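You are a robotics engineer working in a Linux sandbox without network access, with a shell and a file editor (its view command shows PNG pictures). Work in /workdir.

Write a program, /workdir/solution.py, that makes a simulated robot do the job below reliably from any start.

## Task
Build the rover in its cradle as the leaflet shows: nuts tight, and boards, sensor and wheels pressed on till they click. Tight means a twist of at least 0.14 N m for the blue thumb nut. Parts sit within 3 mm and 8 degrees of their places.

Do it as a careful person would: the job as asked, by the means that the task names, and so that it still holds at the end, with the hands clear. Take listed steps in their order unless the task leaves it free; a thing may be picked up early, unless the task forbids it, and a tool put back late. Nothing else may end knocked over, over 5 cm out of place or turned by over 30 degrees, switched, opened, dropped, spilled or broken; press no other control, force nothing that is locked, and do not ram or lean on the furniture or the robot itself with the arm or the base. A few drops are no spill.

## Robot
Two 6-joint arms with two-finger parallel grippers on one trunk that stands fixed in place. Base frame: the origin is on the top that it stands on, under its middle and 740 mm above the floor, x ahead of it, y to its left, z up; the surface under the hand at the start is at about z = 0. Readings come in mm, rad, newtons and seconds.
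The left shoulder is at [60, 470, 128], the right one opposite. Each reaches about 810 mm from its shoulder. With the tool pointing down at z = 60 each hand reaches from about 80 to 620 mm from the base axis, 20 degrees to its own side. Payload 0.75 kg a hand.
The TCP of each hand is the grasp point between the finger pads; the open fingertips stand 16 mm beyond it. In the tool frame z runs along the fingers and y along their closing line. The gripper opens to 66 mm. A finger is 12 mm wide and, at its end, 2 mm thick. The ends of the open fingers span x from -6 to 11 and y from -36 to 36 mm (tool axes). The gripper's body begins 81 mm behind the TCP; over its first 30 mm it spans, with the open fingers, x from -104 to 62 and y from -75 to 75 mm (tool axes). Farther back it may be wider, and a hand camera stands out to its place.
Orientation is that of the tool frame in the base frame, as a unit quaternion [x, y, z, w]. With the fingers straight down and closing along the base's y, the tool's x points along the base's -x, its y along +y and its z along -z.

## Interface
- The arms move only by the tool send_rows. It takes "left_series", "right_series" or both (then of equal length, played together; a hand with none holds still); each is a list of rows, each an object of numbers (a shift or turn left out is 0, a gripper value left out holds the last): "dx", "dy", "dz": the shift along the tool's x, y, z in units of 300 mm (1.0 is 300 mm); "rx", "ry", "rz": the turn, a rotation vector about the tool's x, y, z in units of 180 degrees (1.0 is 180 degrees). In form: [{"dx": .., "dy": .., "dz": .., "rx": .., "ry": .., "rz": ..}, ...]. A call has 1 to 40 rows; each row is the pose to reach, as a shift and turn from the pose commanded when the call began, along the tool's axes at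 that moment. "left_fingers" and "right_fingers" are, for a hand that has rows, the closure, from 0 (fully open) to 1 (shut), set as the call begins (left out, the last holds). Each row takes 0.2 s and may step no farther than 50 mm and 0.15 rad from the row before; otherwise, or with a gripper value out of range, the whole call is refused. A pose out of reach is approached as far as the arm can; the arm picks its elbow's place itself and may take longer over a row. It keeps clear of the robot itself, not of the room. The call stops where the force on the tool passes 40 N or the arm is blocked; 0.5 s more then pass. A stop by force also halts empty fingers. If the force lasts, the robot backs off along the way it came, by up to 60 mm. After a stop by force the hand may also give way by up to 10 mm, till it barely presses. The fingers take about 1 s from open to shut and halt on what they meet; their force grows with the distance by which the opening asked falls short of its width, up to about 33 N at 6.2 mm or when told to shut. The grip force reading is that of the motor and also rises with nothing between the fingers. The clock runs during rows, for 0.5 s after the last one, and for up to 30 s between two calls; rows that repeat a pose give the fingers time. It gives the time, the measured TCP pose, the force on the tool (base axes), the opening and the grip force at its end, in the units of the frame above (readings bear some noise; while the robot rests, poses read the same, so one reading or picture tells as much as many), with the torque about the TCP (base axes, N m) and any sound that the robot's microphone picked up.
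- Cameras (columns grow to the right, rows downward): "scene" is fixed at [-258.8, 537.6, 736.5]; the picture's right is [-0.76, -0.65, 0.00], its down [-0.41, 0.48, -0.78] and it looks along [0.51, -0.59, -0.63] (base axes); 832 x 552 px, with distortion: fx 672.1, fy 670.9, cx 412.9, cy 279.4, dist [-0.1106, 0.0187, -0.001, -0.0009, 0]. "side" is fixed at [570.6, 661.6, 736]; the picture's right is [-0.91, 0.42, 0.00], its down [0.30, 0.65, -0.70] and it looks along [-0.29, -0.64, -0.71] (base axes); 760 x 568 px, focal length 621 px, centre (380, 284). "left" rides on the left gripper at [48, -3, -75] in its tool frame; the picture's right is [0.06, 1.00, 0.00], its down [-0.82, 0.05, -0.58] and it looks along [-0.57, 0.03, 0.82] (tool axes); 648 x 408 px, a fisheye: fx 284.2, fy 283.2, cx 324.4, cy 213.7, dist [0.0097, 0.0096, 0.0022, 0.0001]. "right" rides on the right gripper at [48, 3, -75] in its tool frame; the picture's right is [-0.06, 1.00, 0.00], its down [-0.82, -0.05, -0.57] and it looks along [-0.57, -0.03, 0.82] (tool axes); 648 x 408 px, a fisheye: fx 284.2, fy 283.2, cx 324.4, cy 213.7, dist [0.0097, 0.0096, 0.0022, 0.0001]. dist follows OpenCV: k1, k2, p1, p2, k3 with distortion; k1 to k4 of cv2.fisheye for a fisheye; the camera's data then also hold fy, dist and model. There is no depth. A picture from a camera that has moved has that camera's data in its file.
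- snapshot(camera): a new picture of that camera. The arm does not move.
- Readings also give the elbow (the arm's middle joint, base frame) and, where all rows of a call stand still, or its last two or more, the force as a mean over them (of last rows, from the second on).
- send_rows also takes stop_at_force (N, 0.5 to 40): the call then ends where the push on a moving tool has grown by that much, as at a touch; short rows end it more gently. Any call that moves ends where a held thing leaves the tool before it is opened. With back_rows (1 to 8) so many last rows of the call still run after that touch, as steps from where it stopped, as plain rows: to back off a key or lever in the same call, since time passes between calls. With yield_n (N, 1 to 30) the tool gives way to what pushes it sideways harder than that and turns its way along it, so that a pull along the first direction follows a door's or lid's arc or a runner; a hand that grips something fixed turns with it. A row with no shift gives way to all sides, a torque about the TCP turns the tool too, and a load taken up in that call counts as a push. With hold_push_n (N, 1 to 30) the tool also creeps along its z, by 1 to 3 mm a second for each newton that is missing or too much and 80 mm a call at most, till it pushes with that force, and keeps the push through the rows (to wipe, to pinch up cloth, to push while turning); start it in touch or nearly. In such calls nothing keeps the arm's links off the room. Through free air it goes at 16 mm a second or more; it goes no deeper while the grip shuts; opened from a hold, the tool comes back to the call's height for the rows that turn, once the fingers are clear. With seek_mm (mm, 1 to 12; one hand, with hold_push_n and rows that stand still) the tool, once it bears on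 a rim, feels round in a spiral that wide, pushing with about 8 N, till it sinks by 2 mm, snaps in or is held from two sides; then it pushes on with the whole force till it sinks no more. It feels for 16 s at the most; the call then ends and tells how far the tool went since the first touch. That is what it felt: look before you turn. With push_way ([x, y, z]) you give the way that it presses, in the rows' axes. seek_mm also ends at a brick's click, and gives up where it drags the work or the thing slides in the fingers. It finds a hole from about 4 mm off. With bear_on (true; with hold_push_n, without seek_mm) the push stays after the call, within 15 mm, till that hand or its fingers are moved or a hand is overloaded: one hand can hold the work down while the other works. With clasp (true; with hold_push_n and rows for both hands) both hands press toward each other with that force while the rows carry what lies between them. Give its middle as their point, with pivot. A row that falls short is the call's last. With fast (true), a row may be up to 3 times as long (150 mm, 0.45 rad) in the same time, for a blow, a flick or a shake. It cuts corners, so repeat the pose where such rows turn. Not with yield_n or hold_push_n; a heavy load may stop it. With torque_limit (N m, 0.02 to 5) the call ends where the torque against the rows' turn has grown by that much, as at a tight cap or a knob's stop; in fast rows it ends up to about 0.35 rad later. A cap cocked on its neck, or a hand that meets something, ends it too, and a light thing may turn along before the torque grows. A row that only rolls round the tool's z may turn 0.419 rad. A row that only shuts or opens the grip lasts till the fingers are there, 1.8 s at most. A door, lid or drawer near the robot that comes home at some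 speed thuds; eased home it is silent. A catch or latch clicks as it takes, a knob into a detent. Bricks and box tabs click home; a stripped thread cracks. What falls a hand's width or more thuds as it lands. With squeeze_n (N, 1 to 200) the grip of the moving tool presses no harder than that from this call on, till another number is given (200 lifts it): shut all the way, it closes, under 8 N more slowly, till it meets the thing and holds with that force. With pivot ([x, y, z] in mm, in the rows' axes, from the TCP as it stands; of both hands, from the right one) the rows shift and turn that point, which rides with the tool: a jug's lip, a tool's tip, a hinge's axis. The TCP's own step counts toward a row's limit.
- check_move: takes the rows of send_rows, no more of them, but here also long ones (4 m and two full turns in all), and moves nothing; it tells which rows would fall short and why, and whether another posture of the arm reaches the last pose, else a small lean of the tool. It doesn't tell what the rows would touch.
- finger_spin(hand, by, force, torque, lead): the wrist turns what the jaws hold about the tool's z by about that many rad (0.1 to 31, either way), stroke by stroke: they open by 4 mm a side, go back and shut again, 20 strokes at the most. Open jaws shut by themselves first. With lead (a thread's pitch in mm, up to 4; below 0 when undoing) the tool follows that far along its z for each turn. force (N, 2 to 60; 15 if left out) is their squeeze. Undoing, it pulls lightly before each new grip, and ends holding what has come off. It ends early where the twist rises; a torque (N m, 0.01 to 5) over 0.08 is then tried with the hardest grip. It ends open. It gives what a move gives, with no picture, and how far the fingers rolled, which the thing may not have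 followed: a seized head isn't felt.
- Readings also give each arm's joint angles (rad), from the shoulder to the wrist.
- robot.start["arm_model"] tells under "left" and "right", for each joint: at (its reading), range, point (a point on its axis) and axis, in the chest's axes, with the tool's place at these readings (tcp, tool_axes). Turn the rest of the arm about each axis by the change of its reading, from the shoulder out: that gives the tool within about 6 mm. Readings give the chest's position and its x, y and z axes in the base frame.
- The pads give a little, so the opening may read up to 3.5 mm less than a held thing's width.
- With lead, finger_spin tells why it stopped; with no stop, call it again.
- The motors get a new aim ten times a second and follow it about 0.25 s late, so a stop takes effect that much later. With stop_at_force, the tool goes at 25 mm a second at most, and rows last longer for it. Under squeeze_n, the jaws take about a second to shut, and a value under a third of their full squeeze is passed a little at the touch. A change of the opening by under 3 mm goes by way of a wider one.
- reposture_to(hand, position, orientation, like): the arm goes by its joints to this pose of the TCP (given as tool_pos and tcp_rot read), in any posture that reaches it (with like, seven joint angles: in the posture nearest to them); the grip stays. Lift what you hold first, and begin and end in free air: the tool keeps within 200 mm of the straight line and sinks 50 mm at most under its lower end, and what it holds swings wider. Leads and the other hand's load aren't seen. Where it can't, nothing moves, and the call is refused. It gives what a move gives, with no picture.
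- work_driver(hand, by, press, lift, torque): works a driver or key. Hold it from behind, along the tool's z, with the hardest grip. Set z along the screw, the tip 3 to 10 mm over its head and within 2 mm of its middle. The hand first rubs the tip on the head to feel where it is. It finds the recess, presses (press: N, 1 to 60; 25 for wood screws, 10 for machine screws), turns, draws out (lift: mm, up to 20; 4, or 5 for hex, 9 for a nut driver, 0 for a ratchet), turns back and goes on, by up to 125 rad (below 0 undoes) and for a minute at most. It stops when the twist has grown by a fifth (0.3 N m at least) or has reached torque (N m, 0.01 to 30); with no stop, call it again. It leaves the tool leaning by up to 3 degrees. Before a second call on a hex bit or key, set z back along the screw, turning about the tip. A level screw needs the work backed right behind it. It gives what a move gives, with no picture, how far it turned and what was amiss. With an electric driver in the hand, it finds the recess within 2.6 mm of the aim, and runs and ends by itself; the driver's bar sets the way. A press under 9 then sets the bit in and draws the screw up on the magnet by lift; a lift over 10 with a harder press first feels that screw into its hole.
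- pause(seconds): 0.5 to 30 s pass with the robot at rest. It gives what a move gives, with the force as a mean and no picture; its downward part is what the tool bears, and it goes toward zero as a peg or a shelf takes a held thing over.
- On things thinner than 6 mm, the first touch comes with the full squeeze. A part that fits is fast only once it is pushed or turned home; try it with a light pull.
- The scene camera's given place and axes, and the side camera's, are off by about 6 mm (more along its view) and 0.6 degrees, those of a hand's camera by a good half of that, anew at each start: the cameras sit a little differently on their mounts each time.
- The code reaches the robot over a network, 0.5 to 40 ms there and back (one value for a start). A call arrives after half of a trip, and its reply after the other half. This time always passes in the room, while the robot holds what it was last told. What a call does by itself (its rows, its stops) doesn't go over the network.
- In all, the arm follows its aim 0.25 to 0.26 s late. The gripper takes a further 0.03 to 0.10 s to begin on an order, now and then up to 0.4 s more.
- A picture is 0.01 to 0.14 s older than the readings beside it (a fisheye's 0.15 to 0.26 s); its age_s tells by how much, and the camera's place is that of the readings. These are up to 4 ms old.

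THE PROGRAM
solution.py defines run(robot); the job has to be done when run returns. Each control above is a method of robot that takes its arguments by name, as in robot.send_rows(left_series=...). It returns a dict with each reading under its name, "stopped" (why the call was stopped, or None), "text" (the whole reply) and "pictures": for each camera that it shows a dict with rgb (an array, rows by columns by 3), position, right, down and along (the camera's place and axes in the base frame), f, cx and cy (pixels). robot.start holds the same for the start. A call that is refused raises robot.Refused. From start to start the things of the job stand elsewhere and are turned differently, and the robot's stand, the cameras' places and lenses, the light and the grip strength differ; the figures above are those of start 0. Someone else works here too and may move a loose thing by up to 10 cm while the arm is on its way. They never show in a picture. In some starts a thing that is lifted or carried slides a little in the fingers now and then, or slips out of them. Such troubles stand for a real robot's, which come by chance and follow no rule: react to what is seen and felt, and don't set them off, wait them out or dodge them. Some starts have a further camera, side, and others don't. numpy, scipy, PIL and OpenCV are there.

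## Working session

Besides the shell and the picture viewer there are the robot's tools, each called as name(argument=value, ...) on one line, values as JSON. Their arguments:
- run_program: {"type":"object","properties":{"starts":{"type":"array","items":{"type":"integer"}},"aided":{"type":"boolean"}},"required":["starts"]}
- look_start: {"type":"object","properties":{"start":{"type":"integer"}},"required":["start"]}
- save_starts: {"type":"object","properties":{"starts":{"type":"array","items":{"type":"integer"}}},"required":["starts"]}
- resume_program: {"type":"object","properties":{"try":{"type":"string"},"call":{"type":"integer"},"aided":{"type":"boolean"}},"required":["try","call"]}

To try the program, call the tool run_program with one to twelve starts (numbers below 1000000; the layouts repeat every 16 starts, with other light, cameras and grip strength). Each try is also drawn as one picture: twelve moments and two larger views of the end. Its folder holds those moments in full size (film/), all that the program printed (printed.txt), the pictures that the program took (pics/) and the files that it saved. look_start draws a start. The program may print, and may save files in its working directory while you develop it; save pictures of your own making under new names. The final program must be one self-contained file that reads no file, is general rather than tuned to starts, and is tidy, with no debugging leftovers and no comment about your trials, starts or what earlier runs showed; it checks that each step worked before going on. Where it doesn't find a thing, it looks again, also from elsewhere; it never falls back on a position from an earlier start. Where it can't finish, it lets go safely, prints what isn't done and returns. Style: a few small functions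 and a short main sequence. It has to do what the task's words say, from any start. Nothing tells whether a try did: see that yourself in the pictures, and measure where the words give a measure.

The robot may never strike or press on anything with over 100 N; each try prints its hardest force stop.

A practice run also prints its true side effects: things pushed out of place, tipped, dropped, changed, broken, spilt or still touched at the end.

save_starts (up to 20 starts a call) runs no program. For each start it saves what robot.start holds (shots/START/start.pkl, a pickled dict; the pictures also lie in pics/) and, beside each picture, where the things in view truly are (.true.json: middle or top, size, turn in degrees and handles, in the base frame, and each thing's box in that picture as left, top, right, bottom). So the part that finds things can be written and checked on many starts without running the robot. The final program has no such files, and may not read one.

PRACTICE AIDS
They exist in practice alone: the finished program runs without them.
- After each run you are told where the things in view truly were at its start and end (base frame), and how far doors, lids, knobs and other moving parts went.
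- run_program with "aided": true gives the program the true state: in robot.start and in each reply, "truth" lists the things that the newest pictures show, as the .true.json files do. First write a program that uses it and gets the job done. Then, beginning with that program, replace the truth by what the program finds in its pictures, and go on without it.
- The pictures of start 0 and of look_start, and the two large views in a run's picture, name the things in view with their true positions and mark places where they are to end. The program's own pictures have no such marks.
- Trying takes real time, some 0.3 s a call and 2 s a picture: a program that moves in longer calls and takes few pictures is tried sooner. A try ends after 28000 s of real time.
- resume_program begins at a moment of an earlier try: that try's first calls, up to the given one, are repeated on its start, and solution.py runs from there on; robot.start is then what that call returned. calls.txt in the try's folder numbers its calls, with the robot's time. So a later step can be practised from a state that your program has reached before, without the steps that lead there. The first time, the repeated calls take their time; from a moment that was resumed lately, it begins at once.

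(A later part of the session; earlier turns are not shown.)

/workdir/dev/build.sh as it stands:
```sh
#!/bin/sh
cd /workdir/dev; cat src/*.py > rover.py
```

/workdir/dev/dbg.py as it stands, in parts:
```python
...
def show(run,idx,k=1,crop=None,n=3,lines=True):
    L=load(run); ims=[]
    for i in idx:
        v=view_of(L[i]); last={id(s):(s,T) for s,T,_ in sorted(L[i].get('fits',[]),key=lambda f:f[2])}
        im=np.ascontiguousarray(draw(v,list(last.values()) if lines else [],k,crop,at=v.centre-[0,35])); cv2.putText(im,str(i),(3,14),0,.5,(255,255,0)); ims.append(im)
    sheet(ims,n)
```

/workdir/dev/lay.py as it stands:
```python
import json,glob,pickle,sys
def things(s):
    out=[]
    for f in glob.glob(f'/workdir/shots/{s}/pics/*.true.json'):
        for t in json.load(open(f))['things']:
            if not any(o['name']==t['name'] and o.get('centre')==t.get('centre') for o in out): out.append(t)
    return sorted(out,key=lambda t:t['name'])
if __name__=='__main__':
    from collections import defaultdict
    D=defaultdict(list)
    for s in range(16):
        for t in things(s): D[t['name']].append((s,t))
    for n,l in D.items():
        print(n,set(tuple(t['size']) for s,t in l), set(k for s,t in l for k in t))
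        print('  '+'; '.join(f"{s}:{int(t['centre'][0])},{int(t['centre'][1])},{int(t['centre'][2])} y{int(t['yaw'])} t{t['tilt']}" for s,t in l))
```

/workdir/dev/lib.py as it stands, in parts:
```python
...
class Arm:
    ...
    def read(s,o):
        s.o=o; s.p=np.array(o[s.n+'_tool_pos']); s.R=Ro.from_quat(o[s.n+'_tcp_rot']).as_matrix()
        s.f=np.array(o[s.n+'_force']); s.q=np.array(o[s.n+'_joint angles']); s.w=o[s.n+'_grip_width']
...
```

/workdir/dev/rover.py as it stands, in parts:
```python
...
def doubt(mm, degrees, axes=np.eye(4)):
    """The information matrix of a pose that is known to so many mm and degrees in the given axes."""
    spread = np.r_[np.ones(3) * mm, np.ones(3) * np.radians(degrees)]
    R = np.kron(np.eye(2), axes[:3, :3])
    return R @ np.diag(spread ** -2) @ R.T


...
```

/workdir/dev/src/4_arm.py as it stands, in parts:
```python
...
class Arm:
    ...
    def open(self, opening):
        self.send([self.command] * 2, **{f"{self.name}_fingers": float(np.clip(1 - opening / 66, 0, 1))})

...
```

```bash
cd /workdir; cat dev/src/5_bench.py dev/src/6_plan.py dev/src/7_skills.py
```

```text
# ---------------------------------------------------------------- the bench

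TRAVEL_HEIGHT = 140
FURNITURE, CRADLE = furniture(), cradle()
SURVEY = [(270, 55), (270, 105), (270, 10), (480, 20), (500, 55), (470, 88)]    # distance and bearing from a shoulder
CALIBRATION = [(420, -35), (300, -15, 0, 30), (260, -15, 90), (240, -30, 160), (260, 0, 20), (260, -15, -90),
               (300, -15, -20, -30), (250, -30)]


def calibrate(arms, sightings):
    """Set the arms' joint offsets and camera mounts so that all sightings of the chassis agree. Gives its pose."""
    mounts, (_, _, first, _) = [arm.mount for arm in arms], sightings[0]
    yaw = np.arctan2(first.pose[1, 0], first.pose[0, 0])
    weights = [np.linalg.cholesky(inv(inv(match.information) + inv(doubt(.8, .25)))).T for _, _, match, _ in sightings]
    spread = np.tile(np.repeat([.05, .05, .6, .006], 3), 2)

    def adopt(x):
        for arm, mount, own in zip(arms, mounts, x[3:].reshape(2, 12)):
            arm.offsets, arm.mount = own[:6], pose(own[6:9], own[9:]) @ mount
        return pose((*first.pose[:2, 3] + x[:2], PLATE_HEIGHT), (0, 0, yaw + x[2]))

    def errors(x):
        plate = adopt(x)
        return np.concatenate([x[3:] / spread] + [
            weight @ difference(arm.forward(reading + arm.offsets) @ arm.mount @ inv(camera) @ match.pose, plate)
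            for (arm, reading, match, camera), weight in zip(sightings, weights)])

    solution = least_squares(errors, np.zeros(27), loss="soft_l1", x_scale="jac")
    if np.median(abs(solution.fun)) > 1.5:
        raise Setback("the views of the chassis do not agree")
    return adopt(solution.x)


class Bench:
    """What is known of the work place, and the ways to move about in it."""

    def __init__(self, robot, parts):
        self.robot, self.loose = robot, list(parts)
        self.rover, self.leaflet = chassis(), leaflet()
        self.arms = [Arm(robot, side) for side in SIDES]
        self.busy = self.plate = None

    def things(self, but=None):
        return [(FURNITURE, np.eye(4))] + [(part.shape, part.pose) for part in (self.rover, self.leaflet, *self.loose)
                                           if part.pose is not None and part is not but]

    def clearance(self, points, but=None, most=60):
        cradles = [] if self.plate is None else [(CRADLE, self.plate)]
        return min(points[:, 2].min() + 2, *(shape.gap(T, points, most) for shape, T in cradles + self.things(but)))

    def room(self, arm, route, most=30):
        """The least clearance of the hand and its load along a route through joint angles."""
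        points = np.vstack(hand_points(66))[::3]
        if arm.part:
            points = np.vstack([points, apply(arm.hold, arm.part.shape.points[::5])])
        return min(self.clearance(apply(arm.forward(q), points), arm.part, most)
                   for a, b in zip(route, route[1:]) for q in np.linspace(a, b, 2 + int(abs(a - b).max() / .1))[1:])

    def travel(self, arm, T):
        """Take the tool up, across and down to T, with the other arm out of the way."""
        if self.busy not in (arm, None):
            self.park(self.busy)
        self.busy = arm
        rise, fall = (shift(z=max(TRAVEL_HEIGHT - U[2, 3], 0)) @ U for U in (arm.aim, T))
        first, last = arm.inverse(rise), arm.inverse(fall)
        routes = [first, last], [first, *[np.r_[q[0], -.35, 1.95, 0, 1.54, q[5]] for q in (first, last)], last]
        rooms = [self.room(arm, route) for route in routes]
        pace = 1 if max(rooms) >= 30 else 30
        arm.move(arm.line(rise) + [q for angles in routes[np.argmax(rooms)][1:] for q in arm.leg(angles, pace)] +
                 arm.leg(last, 2) + arm.line(T))

    def park(self, arm):
        self.busy = None
        self.travel(arm, shift(300, arm.side * 420, 220) @ DOWN)
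        self.busy = None

    def look_from(self, arm, poses):
        """A view from the first of the tool poses that is safe, or else from where the hand is."""
        for angles in map(arm.inverse, poses):
            if arm.allows(angles) and self.room(arm, [angles] * 2, 60) >= 60:
                self.travel(arm, arm.forward(angles))
                break
        return arm.look()

    def look_at(self, arm, point, roll=0):
        stands = (310, 5), (310, -5), (330, -15), (380, -25), (420, -35)
        return self.look_from(arm, [arm.gaze(point, *stand, roll) for stand in stands])

    def views(self, askew=0):
        for arm, (distance, bearing) in product(self.arms, SURVEY):
            point = apply(pose(arm.shoulder) @ turn(z=-arm.side * (bearing + askew)), (distance, 0, -arm.shoulder[2]))
            yield self.look_at(arm, point, 4 * askew)

    def prepare(self):
        """Find the chassis, and calibrate both arms on it."""
        for arm in self.arms:
            arm.restart(self.robot.start)
            self.park(arm)
            arm.find_fingers()
        matches = (best(view.find(self.rover, (), doubt(20, 5))) for askew in (0, 15) for view in self.views(askew))
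        found = next((match.pose for match in matches if match.score > .5), None)
        if found is None:
            raise Setback("the chassis was not found")
        sightings = []
        for arm, stand in product(self.arms, CALIBRATION):
            view = self.look_from(arm, [arm.gaze(found[:3, 3], *stand)])
            match = best(view.find(self.rover, (), doubt(20, 5)))
            if match.score > .5:
                sightings.append((arm, arm.reading, match, view.camera))
        self.plate = self.rover.pose = calibrate(self.arms, sightings)
        for arm in self.arms:
            arm.aimed = arm.aimed + arm.offsets

    def survey(self):
        """Find the leaflet and the loose parts."""
        views = list(self.views())
        places = [shift(x, y) for x in range(300, 700, 20) for y in range(-300, 301, 30)]
        self.leaflet.pose = best(view.refine(self.leaflet, [view.likeness(self.leaflet, T, ()) for T in places], (),
                                             doubt((20, 20, 1), (.2, .2, 5))) for view in views[4::6]).pose
        others = self.things()
        matches = [(match, part) for part in self.loose for view in views
                   for match in view.find(part, others, doubt(8, (5, 5, 10)) if part.name == "deck" else doubt((8, 8, 1.5), (.5, .5, 10)))]
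        for match, part in sorted(matches, key=lambda pair: -pair[0].score):
            taken = any(norm((other.pose - match.pose)[:2, 3]) < 20 for other in self.loose if other.pose is not None)
            side = apply(inv(self.plate), match.pose[:3, 3])[1] * part.seat[1, 3]
            if part.pose is None and match.score > .4 and not taken and side >= 0:
                part.pose = match.pose
                if (self.plate @ part.seat)[:3, 2] @ part.pose[:3, 2] < -.5:
                    part.pose = part.pose @ shift(z=19.2) @ turn(y=180)


# ---------------------------------------------------------------- planning

@dataclass
class Carry:
    """One arm taking a part from one pose to another in one grip (the tool's pose in the part's frame)."""
    cost: float
    arm: Arm
    grip: np.ndarray
    source: np.ndarray
    target: np.ndarray


def awkwardness(bench, arm, part, T):
    """How unwelcome it is to hold the part with the tool at T."""
    angles = arm.inverse(T)
    lean = np.degrees(norm(difference(arm.forward(angles), T)[3:]))
    slant = np.degrees(np.arccos(np.clip(-T[2, 2], -1, 1)))
    if not arm.allows(angles) or lean > 3 or slant > 52:
        return np.inf
    tips, body = hand_points(min(round(part.width) + 10, 66))
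    near = bench.clearance(apply(T, tips), part, 12)
    far = min(bench.clearance(apply(shift(z=lift) @ T, body), part, 40) for lift in (0, 60, 120))
    if near < -1 or far < 5:
        return np.inf
    return (slant / 12) ** 2 + 2 * lean + 30 / (near + 2) + 80 / far + .5 / angles[2] + (angles[5] / 2.8) ** 8


def holds(bench, part, T):
    """For each arm and grip: the least awkwardness at pose T, and the like pose of the part that has it."""
    likes = [T @ turn(z=angle) for angle in part.turns]
    costs = [[awkwardness(bench, arm, part, like @ grip) for like in likes] for arm, grip in product(bench.arms, part.grips())]
    return [(min(row), likes[np.argmin(row)]) for row in costs]


def best_carry(bench, part, sources, targets):
    return min((Carry(a + b, arm, grip, source, target) for (arm, grip), (a, source), (b, target)
                in zip(product(bench.arms, part.grips()), sources, targets)), key=lambda carry: carry.cost)


def free_spots(bench, part):
    """Places on the table with room for the part, nearest to both arms first."""
    size = norm(part.shape.points[:, :2], axis=1).max()
    spots = [(x, y) for x in range(100, 420, 40) for y in range(-220, 221, 40)
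             if bench.clearance(np.c_[arc(x, y, size), np.full(24, 20)], part) > 20
             and all(norm(T[:2, 3] - (x, y)) > size + 45 for _, T in bench.things(part))]
    return sorted(spots, key=lambda spot: max(norm(arm.shoulder[:2] - spot) for arm in bench.arms))


def plan(bench, part):
    """The carries that bring the part to its seat: one, or two by way of a free place."""
    sources, targets = holds(bench, part, part.pose), holds(bench, part, bench.plate @ part.seat @ shift(z=part.travel))
    plans = [[best_carry(bench, part, sources, targets)]]
    if plans[0][0].cost > 35:
        for spot, yaw in product(free_spots(bench, part)[:5], range(0, 360 // len(part.turns), 45)):
            stops = holds(bench, part, shift(*spot) @ turn(z=yaw) @ part.rests[0])
            plans.append([best_carry(bench, part, sources, stops), best_carry(bench, part, stops, targets)])
    carries = min(plans, key=lambda carries: sum(carry.cost for carry in carries))
    if not np.isfinite(sum(carry.cost for carry in carries)):
        raise Setback("no arm can bring it to its place")
    return carries


# ---------------------------------------------------------------- handling

Z = np.array([0., 0, 1])


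def sight(bench, arm, part, widest):
    """Place a loose part by a new picture from close by."""
    view, others = arm.look(), bench.things(part)
    match = view.fit(part.shape, part.pose, doubt((3, 3, 1), (1, 1, 3)), others, widest)
    if match.score < .45:
        raise Setback("it is not where it was")
    part.pose = match.pose


def pick(bench, arm, part, grip):
    bench.travel(arm, shift(z=60) @ part.pose @ grip)
    arm.open(part.width + 18)
    sight(bench, arm, part, 16)
    bias = np.zeros(6)
    for _ in range(4):
        arm.approach(moved(shift(z=15) @ part.pose @ grip, bias), -Z)
        sight(bench, arm, part, 8)
        bias = difference(arm.aim, arm.tool)
        error = difference(arm.tool, shift(z=15) @ part.pose @ grip)
        log("pick", error, bias)
        if norm(error[:2]) < 1 and norm(error[3:]) < .02:
            break
    arm.move(arm.line(shift(z=-15 - error[2]) @ arm.aim, 3))
    arm.open(0)
    log("closed", difference(arm.tool, part.pose @ grip), arm.opening)
    if abs(arm.opening - part.width + 1.5) > 4:
        raise Setback("the fingers missed it")
    slip = difference(inv(arm.tool) @ part.pose, inv(grip)) * (1, 0, 1, 0, 1, 0)
    arm.part, arm.hold = part, moved(inv(grip), slip)
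    arm.first_hold = arm.hold
    arm.move(arm.line(shift(z=30) @ arm.aim, 6))


def measure(bench, arm, widest=8):
    """Place the held part and the rover by one new picture. Gives the part's pose in its seat's frame."""
    view, part = arm.look(), arm.part
    held = view.fit(part.shape, arm.tool @ arm.first_hold, doubt((1.5, .7, 1), (1, 2, 1), arm.tool), bench.things(part), widest,
                    arm.tool @ arm.hold)
    if held.score < .35:
        raise Setback("it is not in the fingers")
    part.pose, arm.hold = held.pose, inv(arm.tool) @ held.pose
    rover = view.fit(bench.rover.shape, bench.plate, doubt((2, 2, .7), (.2, .2, .7)), bench.things(bench.rover), widest,
                     bench.rover.pose)
    if rover.score < .35:
        raise Setback("the rover is not where it was")
    bench.rover.pose = rover.pose
    miss = difference(inv(rover.pose @ part.seat) @ held.pose, np.eye(4))
    log("miss", miss, held.score, rover.score, difference(arm.hold, arm.first_hold), arm.force)
    return miss


def insert(bench, arm):
    part = arm.part
    way = -(bench.plate @ part.seat)[:3, 2]

    def above(gap):
        return bench.rover.pose @ part.seat @ shift(z=part.travel + gap) @ inv(arm.hold)

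    bench.travel(arm, above(15))
    measure(bench, arm, 16)
    bias, gap = np.zeros(6), 5
    for attempt in range(12):
        arm.approach(moved(above(gap), bias), way)
        miss = measure(bench, arm)
        bias, gap = bias + (difference(arm.aim, arm.tool) - bias) * (.7 if attempt else 1), 2
        if norm(miss[:2]) + abs(miss[5]) * part.shape.radii.max() / 2 < .45 + .08 * attempt:
            arm.move(arm.leg(arm.aimed + arm.nudge(way) * (miss[2] - part.travel + 3.5), 6))
            log("dipped")
            miss = measure(bench, arm)
            if miss[2] > part.travel - 2:
                arm.press(5 * way, .012)
                log("shaken")
                miss = measure(bench, arm)
            if miss[2] < part.travel - 2:
                break
    else:
        raise Setback("it does not go in")
    while miss[2] > 4:
        arm.move(arm.line(pose(way * min(miss[2] - 1, 8)) @ arm.aim, 2))
        last, miss = miss, measure(bench, arm)
        if last[2] - miss[2] < 1:
            break
    arm.press(10 * way, .012)
    log("pressed")
    return measure(bench, arm)


def release(arm):
    arm.open(arm.part.width + 6)
    arm.part = None
    arm.move(arm.line(shift(z=35) @ arm.aim, 6))


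def set_down(bench, arm, T):
    bench.travel(arm, shift(z=15) @ T @ inv(arm.hold))
    arm.move(arm.line(shift(z=(T - arm.tool @ arm.hold)[2, 3] - 2) @ arm.aim, 2))
    arm.part.pose = arm.tool @ arm.hold
    release(arm)


def fit_part(bench, part):
    while True:
        carry, *more = plan(bench, part)
        log(part.name, carry.arm.name, carry.cost, len(more), rotvec(carry.grip @ DOWN) * 57.3)
        part.pose = carry.source
        pick(bench, carry.arm, part, carry.grip)
        if not more:
            break
        set_down(bench, carry.arm, carry.target)
    part.seat = inv(bench.plate) @ carry.target @ shift(z=-part.travel)
    log("SAVE")
    insert(bench, carry.arm)
    release(carry.arm)
    bench.loose.remove(part)
    bench.rover.shape = bench.rover.shape.joined(part.shape, part.seat)
    carry.arm.look()
    log("SAVE")
```

```bash
cd /workdir; cat dev/dbg.py; cat dev/lib.py
```

```text
import os,sys,time,pickle
os.environ['OMP_NUM_THREADS']='1'; os.environ['OPENBLAS_NUM_THREADS']='1'
import rover
from rover import *
np.set_printoptions(suppress=True,precision=2,linewidth=200)
LOOKS=[]; 
_look=Arm.look
def look(self):
    v=_look(self); v.n=len(LOOKS)
    LOOKS.append(dict(hand=self.name,reading=self.reading,opening=self.opening,camera=v.camera,tool=self.tool,call=self.robot.n,picture={k:x for k,x in v.picture.items() if k!='rgb'}))
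    return v
Arm.look=look
class Spy:
    def __init__(s,r): s.r=r; s.start=r.start; s.Refused=r.Refused; s.n=0; s.truth=r.start.get('truth'); s.t=0
    def __getattr__(s,name):
        def f(**k):
            o=getattr(s.r,name)(**k); s.n+=1; s.truth=o.get('truth') or s.truth; s.t=o.get('time_s',s.t)
            extra={k:v for k,v in o.items() if not k.startswith(('left_','right_','chest','text','time_s','pictures','truth','stops so','stopped in')) and 'allow a turn' not in k and v is not None}
            if extra and name!='snapshot': print('  !',s.n,name,extra)
            return o
        return f
import glob,json
from lib import sheet,up
def load(run):
    L=pickle.load(open(f'/workdir/runs/{run}/looks.pkl','rb')); F=sorted((f for f in glob.glob(f'/workdir/runs/{run}/pics/*.png') if '/000_' not in f and f.endswith(('left.png','right.png'))),key=lambda f:int(os.path.basename(f).split('_')[0]))
    for l,f in zip(L,F[-len(L):]): l['file']=f
    return L
def picture(l): return dict(l['picture'],rgb=cv2.imread(l['file'])[...,::-1])
def view_of(l,arm=None):
    if arm: arm.reading=l['reading']; tool=arm.tool; cam=tool@arm.mount
    else: tool,cam=l['tool'],l['camera']
    return View(picture(l),cam,[(fingers(round(l['opening'])),tool)])
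def draw(v,items,k=1,crop=None,others=(),gamma=.75,at=None):
    im=up((255*(v.picture['rgb']/255)**gamma).astype('uint8'),k); allp=[]
    for i,(sh,T) in enumerate(items):
        w,px,n,st=v.outline(sh,T,[x for j,x in enumerate(items) if j!=i]+list(others))
        if not len(w): continue
        off,cl=v.edge_offsets(px,n,st,2); allp.append(px)
        for p,o,c in zip(px,off,cl): cv2.circle(im,tuple(int(round(16*((x+.5)*k-.5))) for x in p),8,(0,255,0) if abs(o)<1 and c>.2 else (255,0,255),-1,cv2.LINE_AA,4)
    if crop:
        c=at if at is not None else (allp[0].min(0)+allp[0].max(0))/2 if allp else v.centre
        im=cv2.getRectSubPix(im,(int(crop[0]*k),int(crop[1]*k)),(float(round(c[0]*k))+.5,float(round(c[1]*k))+.5))
    return im
import lay
def offline(run,first=12):
    L=load(run); arms=[Arm(None,s) for s in SIDES]; A={a.name:a for a in arms}; S=[]
    for a in arms:
        ms=[]
        for l in [l for l in L if l['hand']==a.name][:3]:
            v=view_of(l,a); v.blinds=[]; m=v.fit(fingers(66),a.tool,doubt(4,.35),(),24); m.pose=inv(m.pose)@v.camera; ms.append(m)
        a.mount=best(ms).pose; print(a.name,[(round(float(m.score),2),inv(m.pose)[:3,3].round(1).tolist()) for m in ms])
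    for l in L[first:]:
        a=A[l['hand']]; v=view_of(l,a); m=best(v.find(chassis(),(),doubt(20,5)))
        print(round(m.score,2),end=' ')
        if m.score>.5: S.append((a,l['reading'],m,v.camera))
    C=calibrate(arms,S); print('\nchassis',C[:3,3],rotvec(C)[2]*57.3,[np.degrees(a.offsets) for a in arms])
    r=np.array([difference(a.forward(q+a.offsets)@a.mount@inv(c)@m.pose,C) for a,q,m,c in S])*[1,1,1,57,57,57]; print('res',r.std(0),[inv(a.mount)[:3,3] for a in arms])
    return L,A,C
STATE={}
def fmt(x):
    if isinstance(x,np.ndarray):
        if x.shape==(6,): x=x*[1,1,1,57.3,57.3,57.3]
        return '['+' '.join(f'{v:.1f}' for v in x.ravel())+']'
    return f'{x:.2f}' if isinstance(x,float) else str(x)
def log(*a):
    b=STATE.get('b'); r=b.robot if b else None
    if a[0]=='SAVE' and r:
        for o in (b,*b.arms): o.robot=None
        pickle.dump(b,open(f'state{r.n}.pkl','wb'))
        for o in (b,*b.arms): o.robot=r
    print(f'{r.n}/{len(LOOKS)-1}' if r else '',*map(fmt,a))
rover.log=log
_fit=View.fit
def fit(self,shape,*a,**k):
    m=_fit(self,shape,*a,**k)
    if hasattr(self,'n') and sys._getframe(1).f_code.co_name!='refine': LOOKS[self.n].setdefault('fits',[]).append((shape,m.pose,m.score))
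    return m
View.fit=fit
def session(robot,body,state=None):
    sys.stdout=open("log.txt","w",buffering=1); robot=Spy(robot); t=time.time()
    if state:
        b=pickle.load(open(f'/workdir/runs/{state[0]}/state{state[1]}.pkl','rb')); robot.n=state[1]
        for o in (b,*b.arms): o.robot=robot
    else: b=Bench(robot,kit())
    STATE['b']=b
    try: body(b)
    except Exception:
        import traceback; traceback.print_exc(file=sys.stdout,limit=-3)
    finally: pickle.dump(LOOKS,open('looks.pkl','wb')); print('real',round(time.time()-t),'cpu',round(time.process_time()))
def show(run,idx,k=1,crop=None,n=3,lines=True):
    L=load(run); ims=[]
    for i in idx:
        v=view_of(L[i]); last={id(s):(s,T) for s,T,_ in sorted(L[i].get('fits',[]),key=lambda f:f[2])}
        im=np.ascontiguousarray(draw(v,list(last.values()) if lines else [],k,crop,at=v.centre-[0,35])); cv2.putText(im,str(i),(3,14),0,.5,(255,255,0)); ims.append(im)
    sheet(ims,n)
import numpy as np, os, sys, time, pickle, cv2
from scipy.spatial.transform import Rotation as Ro
np.set_printoptions(suppress=True,precision=2,linewidth=200)
DOWN=np.diag([-1.,1,-1])
def rot(v): return Ro.from_rotvec(v).as_matrix()
def rvec(R): return Ro.from_matrix(R).as_rotvec()
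def rx(a): return rot([np.radians(a),0,0])
def ry(a): return rot([0,np.radians(a),0])
def rz(a): return rot([0,0,np.radians(a)])
def pose(p=(0,0,0),R=np.eye(3)):
    T=np.eye(4); T[:3,:3]=R; T[:3,3]=p; return T
inv=np.linalg.inv
def app(T,P): return np.asarray(P)@T[:3,:3].T+T[:3,3]
SH={'left':np.array([60,470,128.]),'right':np.array([60,-470,128.])}
def campose(c): return pose(c['position'],Ro.from_matrix(np.array([c['right'],c['down'],c['along']]).T).as_matrix())
def stretch(h,p,R): return np.linalg.norm(np.array(p)-199.75*R[:,2]-SH[h])
class Arm:
    def __init__(s,robot,name):
        s.r=robot; s.n=name; s.log=[]
        o=robot.start if name+'_tool_pos' in robot.start else robot.pause(seconds=0.5)
        s.read(o); s.cp=s.p.copy(); s.cR=s.R.copy()
    def read(s,o):
        s.o=o; s.p=np.array(o[s.n+'_tool_pos']); s.R=Ro.from_quat(o[s.n+'_tcp_rot']).as_matrix()
        s.f=np.array(o[s.n+'_force']); s.q=np.array(o[s.n+'_joint angles']); s.w=o[s.n+'_grip_width']
    def rows(s,poses):
        return [dict(zip(('dx','dy','dz','rx','ry','rz'),map(float,np.r_[s.cR.T@(np.array(p)-s.cp)/300,rvec(s.cR.T@R)/np.pi]))) for p,R in poses]
    def line(s,p,R,step=30,p0=None,R0=None):
        p0=s.cp if p0 is None else p0; R0=s.cR if R0 is None else R0
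        d=np.array(p,float)-p0; w=rvec(R@R0.T)
        n=int(max(np.linalg.norm(d)/step,np.linalg.norm(w)/0.14))+1
        return [(p0+d*k/n,rot(w*k/n)@R0) for k in range(1,n+1)]
    def play(s,poses,fingers=None,quiet=False,**kw):
        if fingers is not None: kw[s.n+'_fingers']=fingers
        o=s.r.send_rows(**{s.n+'_series':s.rows(poses)},**kw); s.read(o); s.cp=np.array(poses[-1][0],float); s.cR=poses[-1][1]
        extra={k:v for k,v in o.items() if not k.startswith(('left_','right_','chest','text','time_s','pictures','truth')) and 'allow a turn' not in k and v is not None}
        if not quiet or extra: print(s.n[0],o['time_s'],np.round(s.cp,1),'err',s.p-s.cp,np.degrees(rvec(s.R@s.cR.T)),'F',s.f,'w',s.w,extra or '')
        if o['stopped'] or any('out of reach' in k for k in o): s.cp=s.p.copy(); s.cR=s.R.copy()
        return o
    def go(s,p,R=None,step=30,hold=0,**kw):
        R=s.cR if R is None else R
        return s.play(s.line(p,R,step)+[(p,R)]*hold,**kw)
    def snap(s,tag='',cam=None):
        o=s.r.snapshot(camera=cam or s.n); c=o['pictures'][cam or s.n]
        c=dict(c,tag=tag,hand=s.n,cam=cam or s.n,truth=o.get('truth'),p=s.p,R=s.R,q=s.q,w=s.w,cp=s.cp,cR=s.cR)
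        s.log.append(c); return c
    def save(s): pickle.dump(s.log,open(s.n+'.pkl','wb'))
def proj(c,P):
    P=np.asarray(P,float); x,y,z=P[...,0],P[...,1],P[...,2]
    r=np.hypot(x,y)+1e-9; t=np.arctan2(r,z); k=c['dist']; t2=t*t
    d=t*(1+t2*(k[0]+t2*(k[1]+t2*(k[2]+t2*k[3]))))/r
    return np.stack([c['f']*d*x+c['cx'],c['fy']*d*y+c['cy']],-1)
def rays(c,uv):
    uv=np.asarray(uv,float); x=(uv[...,0]-c['cx'])/c['f']; y=(uv[...,1]-c['cy'])/c['fy']; d=np.hypot(x,y)+1e-9; t=d.copy(); k=c['dist']
    for _ in range(12):
        t2=t*t; t=d/(1+t2*(k[0]+t2*(k[1]+t2*(k[2]+t2*k[3]))))
    return np.stack([np.sin(t)*x/d,np.sin(t)*y/d,np.cos(t)],-1)
def sheet(ims,n,name='/workdir/dev/m.png'):
    ims=list(ims); h=max(i.shape[0] for i in ims); w=max(i.shape[1] for i in ims)
    ims=[np.pad(i,((0,h-i.shape[0]),(0,w-i.shape[1]),(0,0))) for i in ims]
    while len(ims)%n: ims.append(ims[0]*0)
    cv2.imwrite(name,np.vstack([np.hstack(ims[i:i+n]) for i in range(0,len(ims),n)])[...,::-1])
def up(im,k): return cv2.resize(np.ascontiguousarray(im),None,fx=k,fy=k,interpolation=cv2.INTER_CUBIC)
def wrap(a): return (a+180)%360-180
def azim(h,p): d=np.array(p)[:2]-SH[h][:2]; return np.degrees(np.arctan2(d[1],d[0]))
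def split(R):
    z=-R[:,2]; ax=np.cross([0,0,1],z); n=np.linalg.norm(ax); t=ax/max(n,1e-9)*np.arctan2(n,z[2])
    Y=rot(-t)@R@DOWN.T
    return t,np.degrees(np.arctan2(Y[1,0],Y[0,0]))
def path(a,p,R,step=30):
    t0,y0=split(a.cR); t1,y1=split(R); p=np.array(p,float)
    y0=azim(a.n,a.cp)+wrap(y0-azim(a.n,a.cp)); y1=azim(a.n,p)+wrap(y1-azim(a.n,p))
    n=int(max(np.linalg.norm(p-a.cp)/step,(np.radians(abs(y1-y0))+np.linalg.norm(t1-t0))/0.14))+1
    return [(a.cp+(p-a.cp)*k/n,rot(t0+(t1-t0)*k/n)@rz(y0+(y1-y0)*k/n)@DOWN) for k in range(1,n+1)]
def travel(a,p,R,hold=2,**kw):
    P=path(a,p,R); P+=P[-1:]*hold
    for i in range(0,len(P),40): o=a.play(P[i:i+40],**kw)
    return o
def view(a,c,yaw,pitch,dist,tag,**kw):
    R=rz(yaw)@ry(pitch)@DOWN
    p=np.array(c)-R@np.array([-.574,0,.819])*dist-R@np.array([48,0,-75])
    if stretch(a.n,p,R)>598 or abs(wrap(yaw-azim(a.n,p-200*R[:,2])))>165: print('skip',tag,yaw,pitch); return
    travel(a,p,R,**kw); return a.snap(tag)
def RY(a): return rot([0,a,0])
def RZ(a): return rot([0,0,a])
def fk(h,q):
    U=RZ(q[0])@RY(q[1]); F=U@RY(q[2]); R=F@RZ(q[3])@RY(q[4])@RZ(q[5])
    return pose(SH[h]+U@[59.55,0,300]+300*F[:,2]+199.75*R[:,2],R)
def ik(h,T):
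    w=T[:3,3]-199.75*T[:3,2]-SH[h]; u=np.hypot(59.55,300); d=np.linalg.norm(w); k=np.arctan2(59.55,300)
    az=np.arctan2(w[1],w[0]); bend=np.arccos(np.clip((d*d-u*u-9e4)/(600*u),-1,1))
    a=np.arctan2(np.hypot(w[0],w[1]),w[2])-np.arctan2(300*np.sin(bend),u+300*np.cos(bend))-k
    e=bend+k
    return np.r_[az,a,e,Ro.from_matrix((RZ(az)@RY(a+e)).T@T[:3,:3]).as_euler('ZYZ')]
def jac(h,q):
    T=fk(h,q); J=[]
    for d in np.eye(6)*1e-5:
        U=fk(h,q+d); J.append(np.r_[U[:3,3]-T[:3,3],rvec(U[:3,:3]@T[:3,:3].T)]/1e-5)
    return np.array(J).T
def myq(h,q): return np.array(q)[[0,1,3,4,5,6]]*([1]*6 if h=='right' else [-1,1,1,-1,1,-1])
def sync(a,p,R):
    o=a.r.reposture_to(hand=a.n,position=list(map(float,p)),orientation=list(map(float,Ro.from_matrix(R).as_quat()))); a.read(o); a.cp=np.array(p,float); a.cR=R
    return o
def qplay(a,qs,**kw):
    return a.play([(T[:3,3],T[:3,:3]) for T in [fk(a.n,q) for q in qs]],**kw)
```

```bash
cd /workdir; python3 - <<'E'
import re
p='dev/src/5_bench.py'; s=open(p).read()
s=s.replace('''doubt((8, 8, 1.5), (.5, .5, 10)))]
''','''doubt((8, 8, 1.5), (.5, .5, 10))) if match.score > .4]
''').replace("if part.pose is None and match.score > .4 and not taken","if part.pose is None and not taken")
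open(p,'w').write(s)
E
dev/build.sh; ls runs/004_start10/pics | head -20; ls start0/pics
```

```text
000_left.json
000_left.png
000_right.json
000_right.png
000_scene.json
000_scene.png
000_side.json
000_side.png
002_right.json
002_right.png
004_right.json
004_right.png
006_right.json
006_right.png
009_right.json
009_right.png
011_right.json
011_right.png
013_right.json
013_right.png
000_left.json
000_left.png
000_right.json
000_right.png
000_scene.json
000_scene.png
000_side.json
000_side.png
```

run_program(starts=[3], aided=true)

```text
start 3: the program ran to its end; ended at 133 s after 66 calls; force stops 0; side effects: none; picture: runs/017_start3/film.png
truly, at the start (base frame, mm): gear motor middle [236.0, 207.0, 11.0], turned -150.0 degrees; spacer sleeve middle [113.0, -226.0, 11.0], turned -28.0 degrees; gear motor middle [86.0, -98.0, 11.0], turned 31.0 degrees; spacer sleeve middle [302.0, -129.0, 11.0], turned -116.0 degrees; battery pack middle [397.0, 116.0, 9.0], turned -107.0 degrees; rover deck middle [400.0, 319.0, 19.0], turned -81.0 degrees; rover wheel middle [340.0, 185.0, 27.0], turned 0.0 degrees; blue thumb nut middle [26.0, -352.0, 7.0], turned 151.0 degrees; rover wheel middle [340.0, -205.0, 27.0], turned 0.0 degrees; blue thumb nut middle [184.0, -248.0, 7.0], turned -61.0 degrees; rover controller board middle [180.0, -145.0, 5.0], turned -158.0 degrees; motor shield middle [280.0, -371.0, 10.0], turned -132.0 degrees; distance sensor middle [379.0, -301.0, 14.0], turned 35.0 degrees; rover chassis middle [289.0, -10.0, 45.0], turned -90.0 degrees; rover leaflet middle [602.0, 6.0, 133.0], turned -91.0 degrees
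truly, at the end (base frame, mm): gear motor middle [236.0, 207.0, 11.0], turned -150.0 degrees; spacer sleeve middle [113.0, -226.0, 11.0], turned -28.0 degrees; gear motor middle [86.0, -98.0, 11.0], turned 31.0 degrees; spacer sleeve middle [302.0, -129.0, 11.0], turned -116.0 degrees; battery pack middle [397.0, 116.0, 9.0], turned -107.0 degrees; rover deck middle [400.0, 319.0, 19.0], turned -81.0 degrees; rover wheel middle [340.0, 185.0, 27.0], turned 0.0 degrees; blue thumb nut middle [26.0, -352.0, 7.0], turned 151.0 degrees; rover wheel middle [340.0, -205.0, 27.0], turned 0.0 degrees; blue thumb nut middle [184.0, -248.0, 7.0], turned -61.0 degrees; rover controller board middle [180.0, -145.0, 5.0], turned -158.0 degrees; motor shield middle [280.0, -371.0, 10.0], turned -132.0 degrees; distance sensor middle [379.0, -301.0, 14.0], turned 35.0 degrees; rover chassis middle [289.0, -10.0, 45.0], turned -90.0 degrees
```

```bash
cd /workdir; cat runs/017_start3/log.txt
```

```text
66/30 SAVE
66/30 leaflet [511.4 2.5 0.0]
66/30 right motor [86.1 -91.7 -2.5]
66/30 left motor [246.5 201.4 -1.6]
66/30 battery [401.5 114.0 -4.3]
66/30 front sleeve [304.2 -130.8 0.8]
66/30 rear sleeve [115.7 -227.5 0.0]
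66/30 deck [403.1 316.3 15.9]
66/30 front nut [187.0 -249.0 -2.1]
Traceback (most recent call last):
  File "/workdir/dev/dbg.py", line 86, in session
    try: body(b)
         ~~~~^^^
  File "solution.py", line 5, in body
    for p in (b.leaflet,*b.loose): log(p.name,p.pose[:3,3])
                                              ~~~~~~^^^^^^
TypeError: 'NoneType' object is not subscriptable
real 143 cpu 29
```

View /workdir/shots/3/pics/000_scene.png

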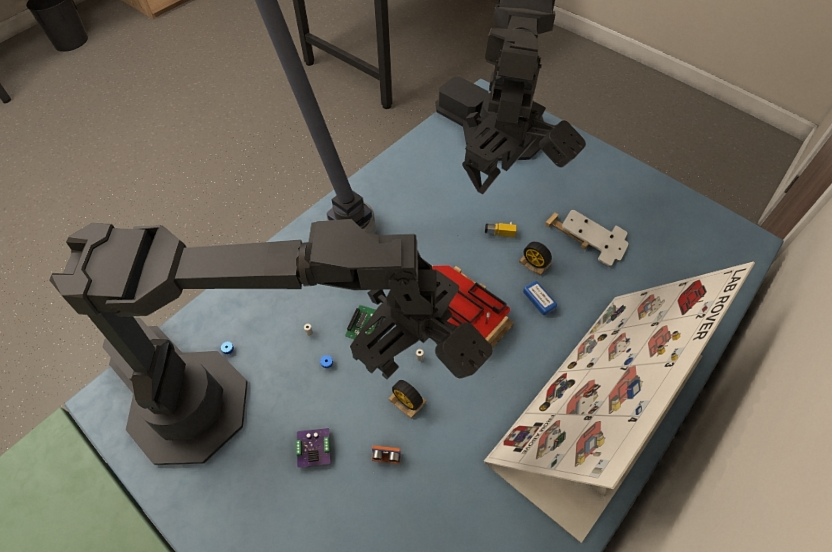

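```bash
cd /workdir/dev; python3 -c "
from dbg import *
show('017_start3',range(19,25),1,None,2,False)
"; python3 lay.py | head -60
```

```text
battery pack {(34.0, 68.0, 18.0)} {'yaw', 'name', 'box', 'tilt', 'foot_top_z', 'centre', 'size'}
  0:138,156,9 y18 t0; 1:91,8,9 y155 t0; 2:232,344,9 y87 t0; 3:397,116,9 y-107 t0; 4:453,70,9 y26 t0; 5:454,54,9 y-179 t0; 6:72,270,9 y-113 t0; 7:184,-132,9 y158 t0; 8:118,150,9 y87 t0; 9:97,-24,9 y-7 t0; 10:-12,108,9 y17 t0; 11:31,310,9 y79 t0; 12:128,33,9 y10 t0; 13:418,106,9 y-116 t0; 14:390,132,9 y-101 t0; 15:453,-17,9 y153 t0
blue thumb nut {(22.0, 22.0, 13.0)} {'yaw', 'name', 'box', 'tilt', 'foot_top_z', 'centre', 'size'}
  0:430,-403,7 y-14 t0; 0:512,-75,7 y-144 t0; 1:580,-146,7 y-177 t0; 1:416,89,7 y-123 t0; 2:124,-257,7 y73 t0; 2:416,-154,7 y26 t0; 3:26,-352,7 y151 t0; 3:184,-248,7 y-61 t0; 4:106,-15,7 y-172 t0; 4:171,-24,7 y-83 t0; 5:482,-210,7 y-50 t0; 5:438,-149,7 y-79 t0; 6:187,-298,7 y-127 t0; 6:298,163,7 y170 t0; 7:165,64,7 y-28 t0; 7:273,-147,7 y-144 t0; 8:171,-71,7 y-143 t0; 8:319,-268,7 y-96 t0; 9:285,-222,7 y109 t0; 9:345,126,7 y-65 t0; 10:328,140,7 y-57 t0; 10:201,136,7 y162 t0; 11:259,137,7 y112 t0; 11:269,-204,7 y11 t0; 12:431,-100,7 y158 t0; 12:423,123,7 y117 t0; 13:310,-212,7 y39 t0; 13:260,98,7 y89 t0; 14:322,-257,7 y114 t0; 14:157,-28,7 y164 t0; 15:155,-348,7 y139 t0; 15:499,-343,7 y169 t0
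distance sensor {(46.0, 18.0, 28.0)} {'yaw', 'name', 'box', 'tilt', 'foot_top_z', 'centre', 'size'}
  0:418,40,14 y-140 t0; 1:459,165,14 y106 t0; 2:400,-63,14 y-59 t0; 3:379,-301,14 y35 t0; 4:401,-185,14 y-144 t0; 5:379,-405,14 y28 t0; 6:391,-249,14 y24 t0; 7:436,29,14 y148 t0; 8:252,-346,14 y1 t0; 9:503,-210,14 y129 t0; 10:312,-332,14 y-127 t0; 11:297,-78,14 y-129 t0; 12:502,-62,14 y-83 t0; 13:443,-282,14 y159 t0; 14:477,-95,14 y46 t0; 15:413,-297,14 y121 t0
gear motor {(22.0, 65.0, 33.0)} {'yaw', 'name', 'box', 'tilt', 'foot_top_z', 'centre', 'size'}
  0:257,181,11 y155 t90; 0:246,-209,11 y-27 t90; 1:172,85,11 y-145 t90; 1:157,-192,11 y9 t90; 2:227,213,11 y166 t90; 2:97,-38,11 y24 t90; 3:236,207,11 y-150 t90; 3:86,-98,11 y31 t90; 4:170,30,11 y-163 t90; 4:232,-190,11 y28 t90; 5:170,76,11 y165 t90; 5:245,-281,11 y-32 t90; 6:233,174,11 y176 t90; 6:281,-225,11 y8 t90; 7:155,204,11 y145 t90; 7:171,-225,11 y26 t90; 8:167,69,11 y-154 t90; 8:198,-262,11 y28 t90; 9:199,142,11 y146 t90; 9:258,-139,11 y34 t90; 10:154,191,11 y-172 t90; 10:29,-201,11 y-10 t90; 11:77,247,11 y166 t90; 11:49,-83,11 y-6 t90; 12:266,121,11 y138 t90; 12:153,-145,11 y-6 t90; 13:138,112,11 y-153 t90; 13:186,-186,11 y-19 t90; 14:282,181,11 y169 t90; 14:265,-167,11 y-26 t90; 15:106,37,11 y-154 t90; 15:156,-156,11 y9 t90
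motor shield {(54.0, 60.0, 20.0)} {'yaw', 'name', 'box', 'tilt', 'foot_top_z', 'centre', 'size'}
  0:493,-333,10 y145 t0; 1:400,-117,10 y-163 t0; 2:373,-301,10 y95 t0; 3:280,-371,10 y-132 t0; 4:324,-431,10 y-11 t0; 5:275,-192,10 y-87 t0; 6:202,-152,10 y-57 t0; 7:348,-345,10 y-42 t0; 8:415,-413,10 y-62 t0; 9:351,-289,10 y-22 t0; 10:145,-290,10 y-81 t0; 11:283,-335,10 y32 t0; 12:503,-397,10 y-66 t0; 13:63,-245,10 y-76 t0; 14:149,-301,10 y-23 t0; 15:309,-461,10 y179 t0
rover chassis {(110.0, 173.0, 55.0)} {'yaw', 'name', 'box', 'tilt', 'foot_top_z', 'centre', 'size'}
  0:339,-60,45 y-90 t0; 1:339,-10,45 y-90 t0; 2:288,40,45 y-90 t0; 3:289,-10,45 y-90 t0; 4:339,-60,45 y-90 t0; 5:339,-60,45 y-90 t0; 6:289,40,45 y-90 t0; 7:289,-10,45 y-90 t0; 8:339,-60,45 y-90 t0; 9:339,-10,45 y-90 t0; 10:189,-10,45 y-90 t0; 11:188,40,45 y-90 t0; 12:339,-10,45 y-90 t0; 13:339,-10,45 y-90 t0; 14:339,-10,45 y-90 t0; 15:289,-60,45 y-90 t0
rover controller board {(54.0, 74.0, 10.0)} {'yaw', 'name', 'box', 'tilt', 'foot_top_z', 'centre', 'size'}
  0:472,-173,5 y-146 t0; 1:183,-296,5 y17 t0; 2:180,-169,5 y160 t0; 3:180,-145,5 y-158 t0; 4:68,-92,5 y79 t0; 5:243,-433,5 y45 t0; 6:103,-139,5 y-162 t0; 7:-11,-283,5 y25 t0; 8:284,-449,5 y6 t0; 9:304,-418,5 y142 t0; 10:15,-321,5 y-23 t0; 11:-53,-254,5 y28 t0; 12:365,-316,5 y117 t0; 13:268,-338,5 y-77 t0; 14:296,-379,5 y141 t0; 15:243,-277,5 y-139 t0
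rover deck {(104.0, 140.0, 14.0)} {'yaw', 'name', 'box', 'tilt', 'foot_top_z', 'centre', 'size'}
  0:489,297,12 y-171 t7; 1:382,359,10 y-126 t3; 2:427,375,15 y-12 t8; 3:400,319,19 y-81 t10; 4:466,271,17 y-136 t7; 5:403,287,16 y66 t8; 6:320,379,17 y50 t8; 7:330,371,13 y-36 t6; 8:353,237,20 y-174 t10; 9:469,296,16 y-19 t8; 10:271,341,15 y-27 t8; 11:222,399,15 y150 t7; 12:464,383,13 y158 t5; 13:475,341,15 y-13 t6; 14:285,306,7 y18 t0; 15:246,236,14 y104 t6
rover leaflet {(420.0, 193.0, 265.0)} {'yaw', 'name', 'box', 'tilt', 'foot_top_z', 'centre', 'size'}
  0:649,-95,133 y-90 t0; 1:656,113,133 y-90 t0; 2:606,46,133 y-89 t0; 3:602,6,133 y-91 t0; 4:615,-139,133 y-91 t0; 5:657,73,133 y-90 t0; 6:533,53,133 y-87 t0; 7:585,-53,133 y-93 t0; 8:619,-109,133 y-93 t0; 9:641,-13,133 y-90 t0; 10:478,35,133 y-86 t0; 11:495,-11,133 y-91 t0; 12:656,27,133 y-89 t0; 13:627,-71,133 y-95 t0; 14:647,-15,133 y-95 t0; 15:615,34,133 y-91 t0
rover wheel {(56.0, 56.0, 20.0)} {'yaw', 'name', 'box', 'tilt', 'foot_top_z', 'centre', 'size'}
  0:390,135,27 y0 t90; 0:390,-255,27 y0 t90; 1:390,185,27 y0 t90; 1:390,-205,27 y0 t90; 2:340,235,27 y0 t90; 2:340,-155,27 y0 t90; 3:340,185,27 y0 t90; 3:340,-205,27 y0 t90; 4:390,135,27 y0 t90; 4:390,-255,27 y0 t90; 5:390,135,27 y0 t90; 5:390,-255,27 y0 t90; 6:340,235,27 y0 t90; 6:340,-155,27 y0 t90; 7:340,185,27 y0 t90; 7:340,-205,27 y0 t90; 8:390,135,27 y0 t90; 8:390,-255,27 y0 t90; 9:390,185,27 y0 t90; 9:390,-205,27 y0 t90; 10:240,185,27 y0 t90; 10:240,-205,27 y0 t90; 11:240,235,27 y0 t90; 11:240,-155,27 y0 t90; 12:390,185,27 y0 t90; 12:390,-205,27 y0 t90; 13:390,185,27 y0 t90; 13:390,-205,27 y0 t90; 14:390,185,27 y0 t90; 14:390,-205,27 y0 t90; 15:340,135,27 y0 t90; 15:340,-255,27 y0 t90
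spacer sleeve {(13.0, 12.0, 23.0)} {'yaw', 'name', 'box', 'tilt', 'foot_top_z', 'centre', 'size'}
  0:252,122,11 y-116 t0; 0:195,13,11 y32 t0; 1:196,-79,11 y-45 t0; 1:483,79,11 y-44 t0; 2:190,-80,11 y69 t0; 2:57,114,11 y89 t0; 3:113,-226,11 y-28 t0; 3:302,-129,11 y-116 t0; 4:191,-75,11 y169 t0; 4:326,154,11 y31 t0; 5:94,-123,11 y23 t0; 5:310,114,11 y-32 t0; 6:89,80,11 y85 t0; 6:366,122,11 y143 t0; 7:448,-151,11 y-23 t0; 7:267,116,11 y-162 t0; 8:296,99,11 y-51 t0; 8:485,156,11 y125 t0; 9:501,-16,11 y154 t0; 9:296,317,11 y36 t0; 10:324,-43,11 y175 t0; 10:39,239,11 y104 t0; 11:20,170,11 y71 t0; 11:348,171,11 y27 t0; 12:173,217,11 y-7 t0; 12:203,203,11 y80 t0; 13:154,49,11 y-27 t0; 13:200,-65,11 y-80 t0; 14:474,92,11 y-45 t0; 14:454,-148,11 y49 t0; 15:243,72,11 y37 t0; 15:342,46,11 y-82 t0
```

View /workdir/dev/m.png

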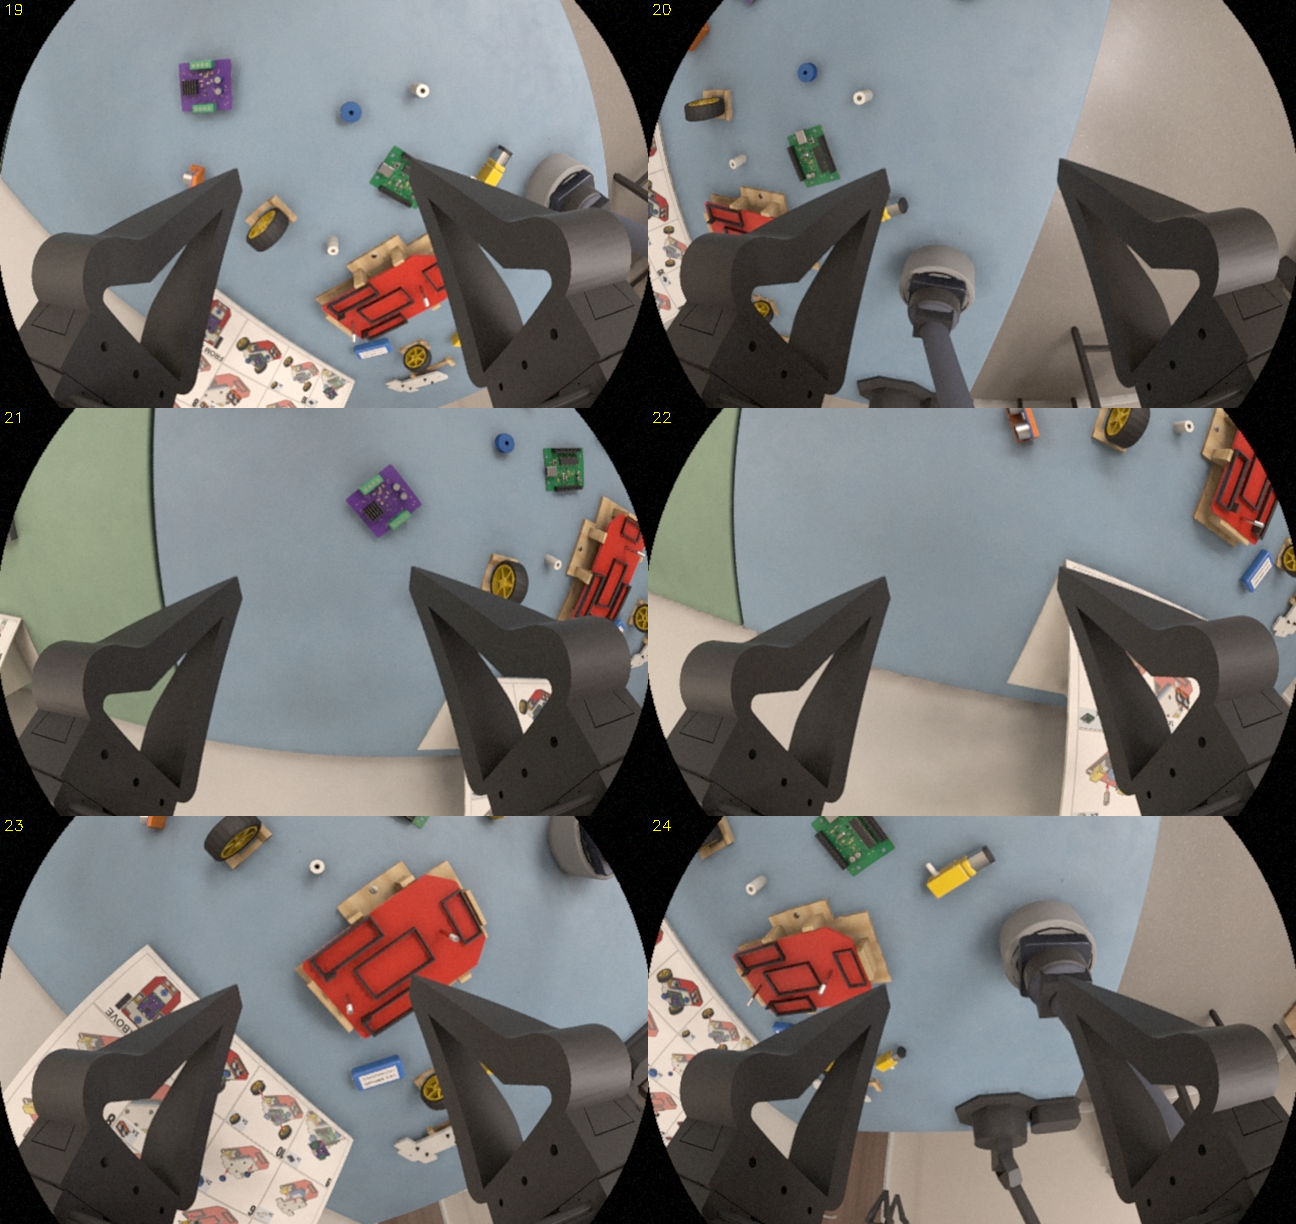

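```bash
cd /workdir; sed -i 's/^SURVEY = .*/SURVEY = [(210, 55), (210, 110), (210, 5), (440, 15), (470, 52), (450, 88)]    # distance and bearing from a shoulder/' dev/src/5_bench.py; dev/build.sh
```

```text
(no output)
```

run_program(starts=[3], aided=true)

```text
start 3: the program ran to its end; ended at 471 s after 254 calls; force stops 0; side effects: none; picture: runs/018_start3/film.png
truly, at the start (base frame, mm): gear motor middle [236.0, 207.0, 11.0], turned -150.0 degrees; spacer sleeve middle [113.0, -226.0, 11.0], turned -28.0 degrees; gear motor middle [86.0, -98.0, 11.0], turned 31.0 degrees; spacer sleeve middle [302.0, -129.0, 11.0], turned -116.0 degrees; battery pack middle [397.0, 116.0, 9.0], turned -107.0 degrees; rover deck middle [400.0, 319.0, 19.0], turned -81.0 degrees; rover wheel middle [340.0, 185.0, 27.0], turned 0.0 degrees; blue thumb nut middle [26.0, -352.0, 7.0], turned 151.0 degrees; rover wheel middle [340.0, -205.0, 27.0], turned 0.0 degrees; blue thumb nut middle [184.0, -248.0, 7.0], turned -61.0 degrees; rover controller board middle [180.0, -145.0, 5.0], turned -158.0 degrees; motor shield middle [280.0, -371.0, 10.0], turned -132.0 degrees; distance sensor middle [379.0, -301.0, 14.0], turned 35.0 degrees; rover chassis middle [289.0, -10.0, 45.0], turned -90.0 degrees; rover leaflet middle [602.0, 6.0, 133.0], turned -91.0 degrees
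truly, at the end (base frame, mm): gear motor middle [327.0, 40.0, 45.0], turned 175.0 degrees; spacer sleeve middle [357.0, -10.0, 45.0], turned -40.0 degrees; gear motor middle [327.0, -59.0, 45.0], turned 4.0 degrees; spacer sleeve middle [241.0, -10.0, 45.0], turned -114.0 degrees; battery pack middle [299.0, -9.0, 43.0], turned -90.0 degrees; rover deck middle [299.0, -9.0, 63.0], turned -90.0 degrees; rover wheel middle [340.0, 185.0, 27.0], turned 0.0 degrees; blue thumb nut middle [26.0, -352.0, 7.0], turned 151.0 degrees; rover wheel middle [340.0, -205.0, 27.0], turned 0.0 degrees; blue thumb nut middle [184.0, -248.0, 7.0], turned -61.0 degrees; rover controller board middle [180.0, -145.0, 5.0], turned -158.0 degrees; motor shield middle [280.0, -371.0, 10.0], turned -132.0 degrees; distance sensor middle [379.0, -301.0, 14.0], turned 35.0 degrees; rover chassis middle [288.0, -10.0, 45.0], turned -90.0 degrees; rover leaflet middle [602.0, 6.0, 133.0], turned -91.0 degrees
/workdir/dev/rover.py:837: UserWarning: Gimbal lock detected. Setting third angle to zero since it is not possible to uniquely determine all angles.
  costs = [[awkwardness(bench, arm, part, like @ grip) for like in likes] for arm, grip in product(bench.arms, part.grips())]
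```

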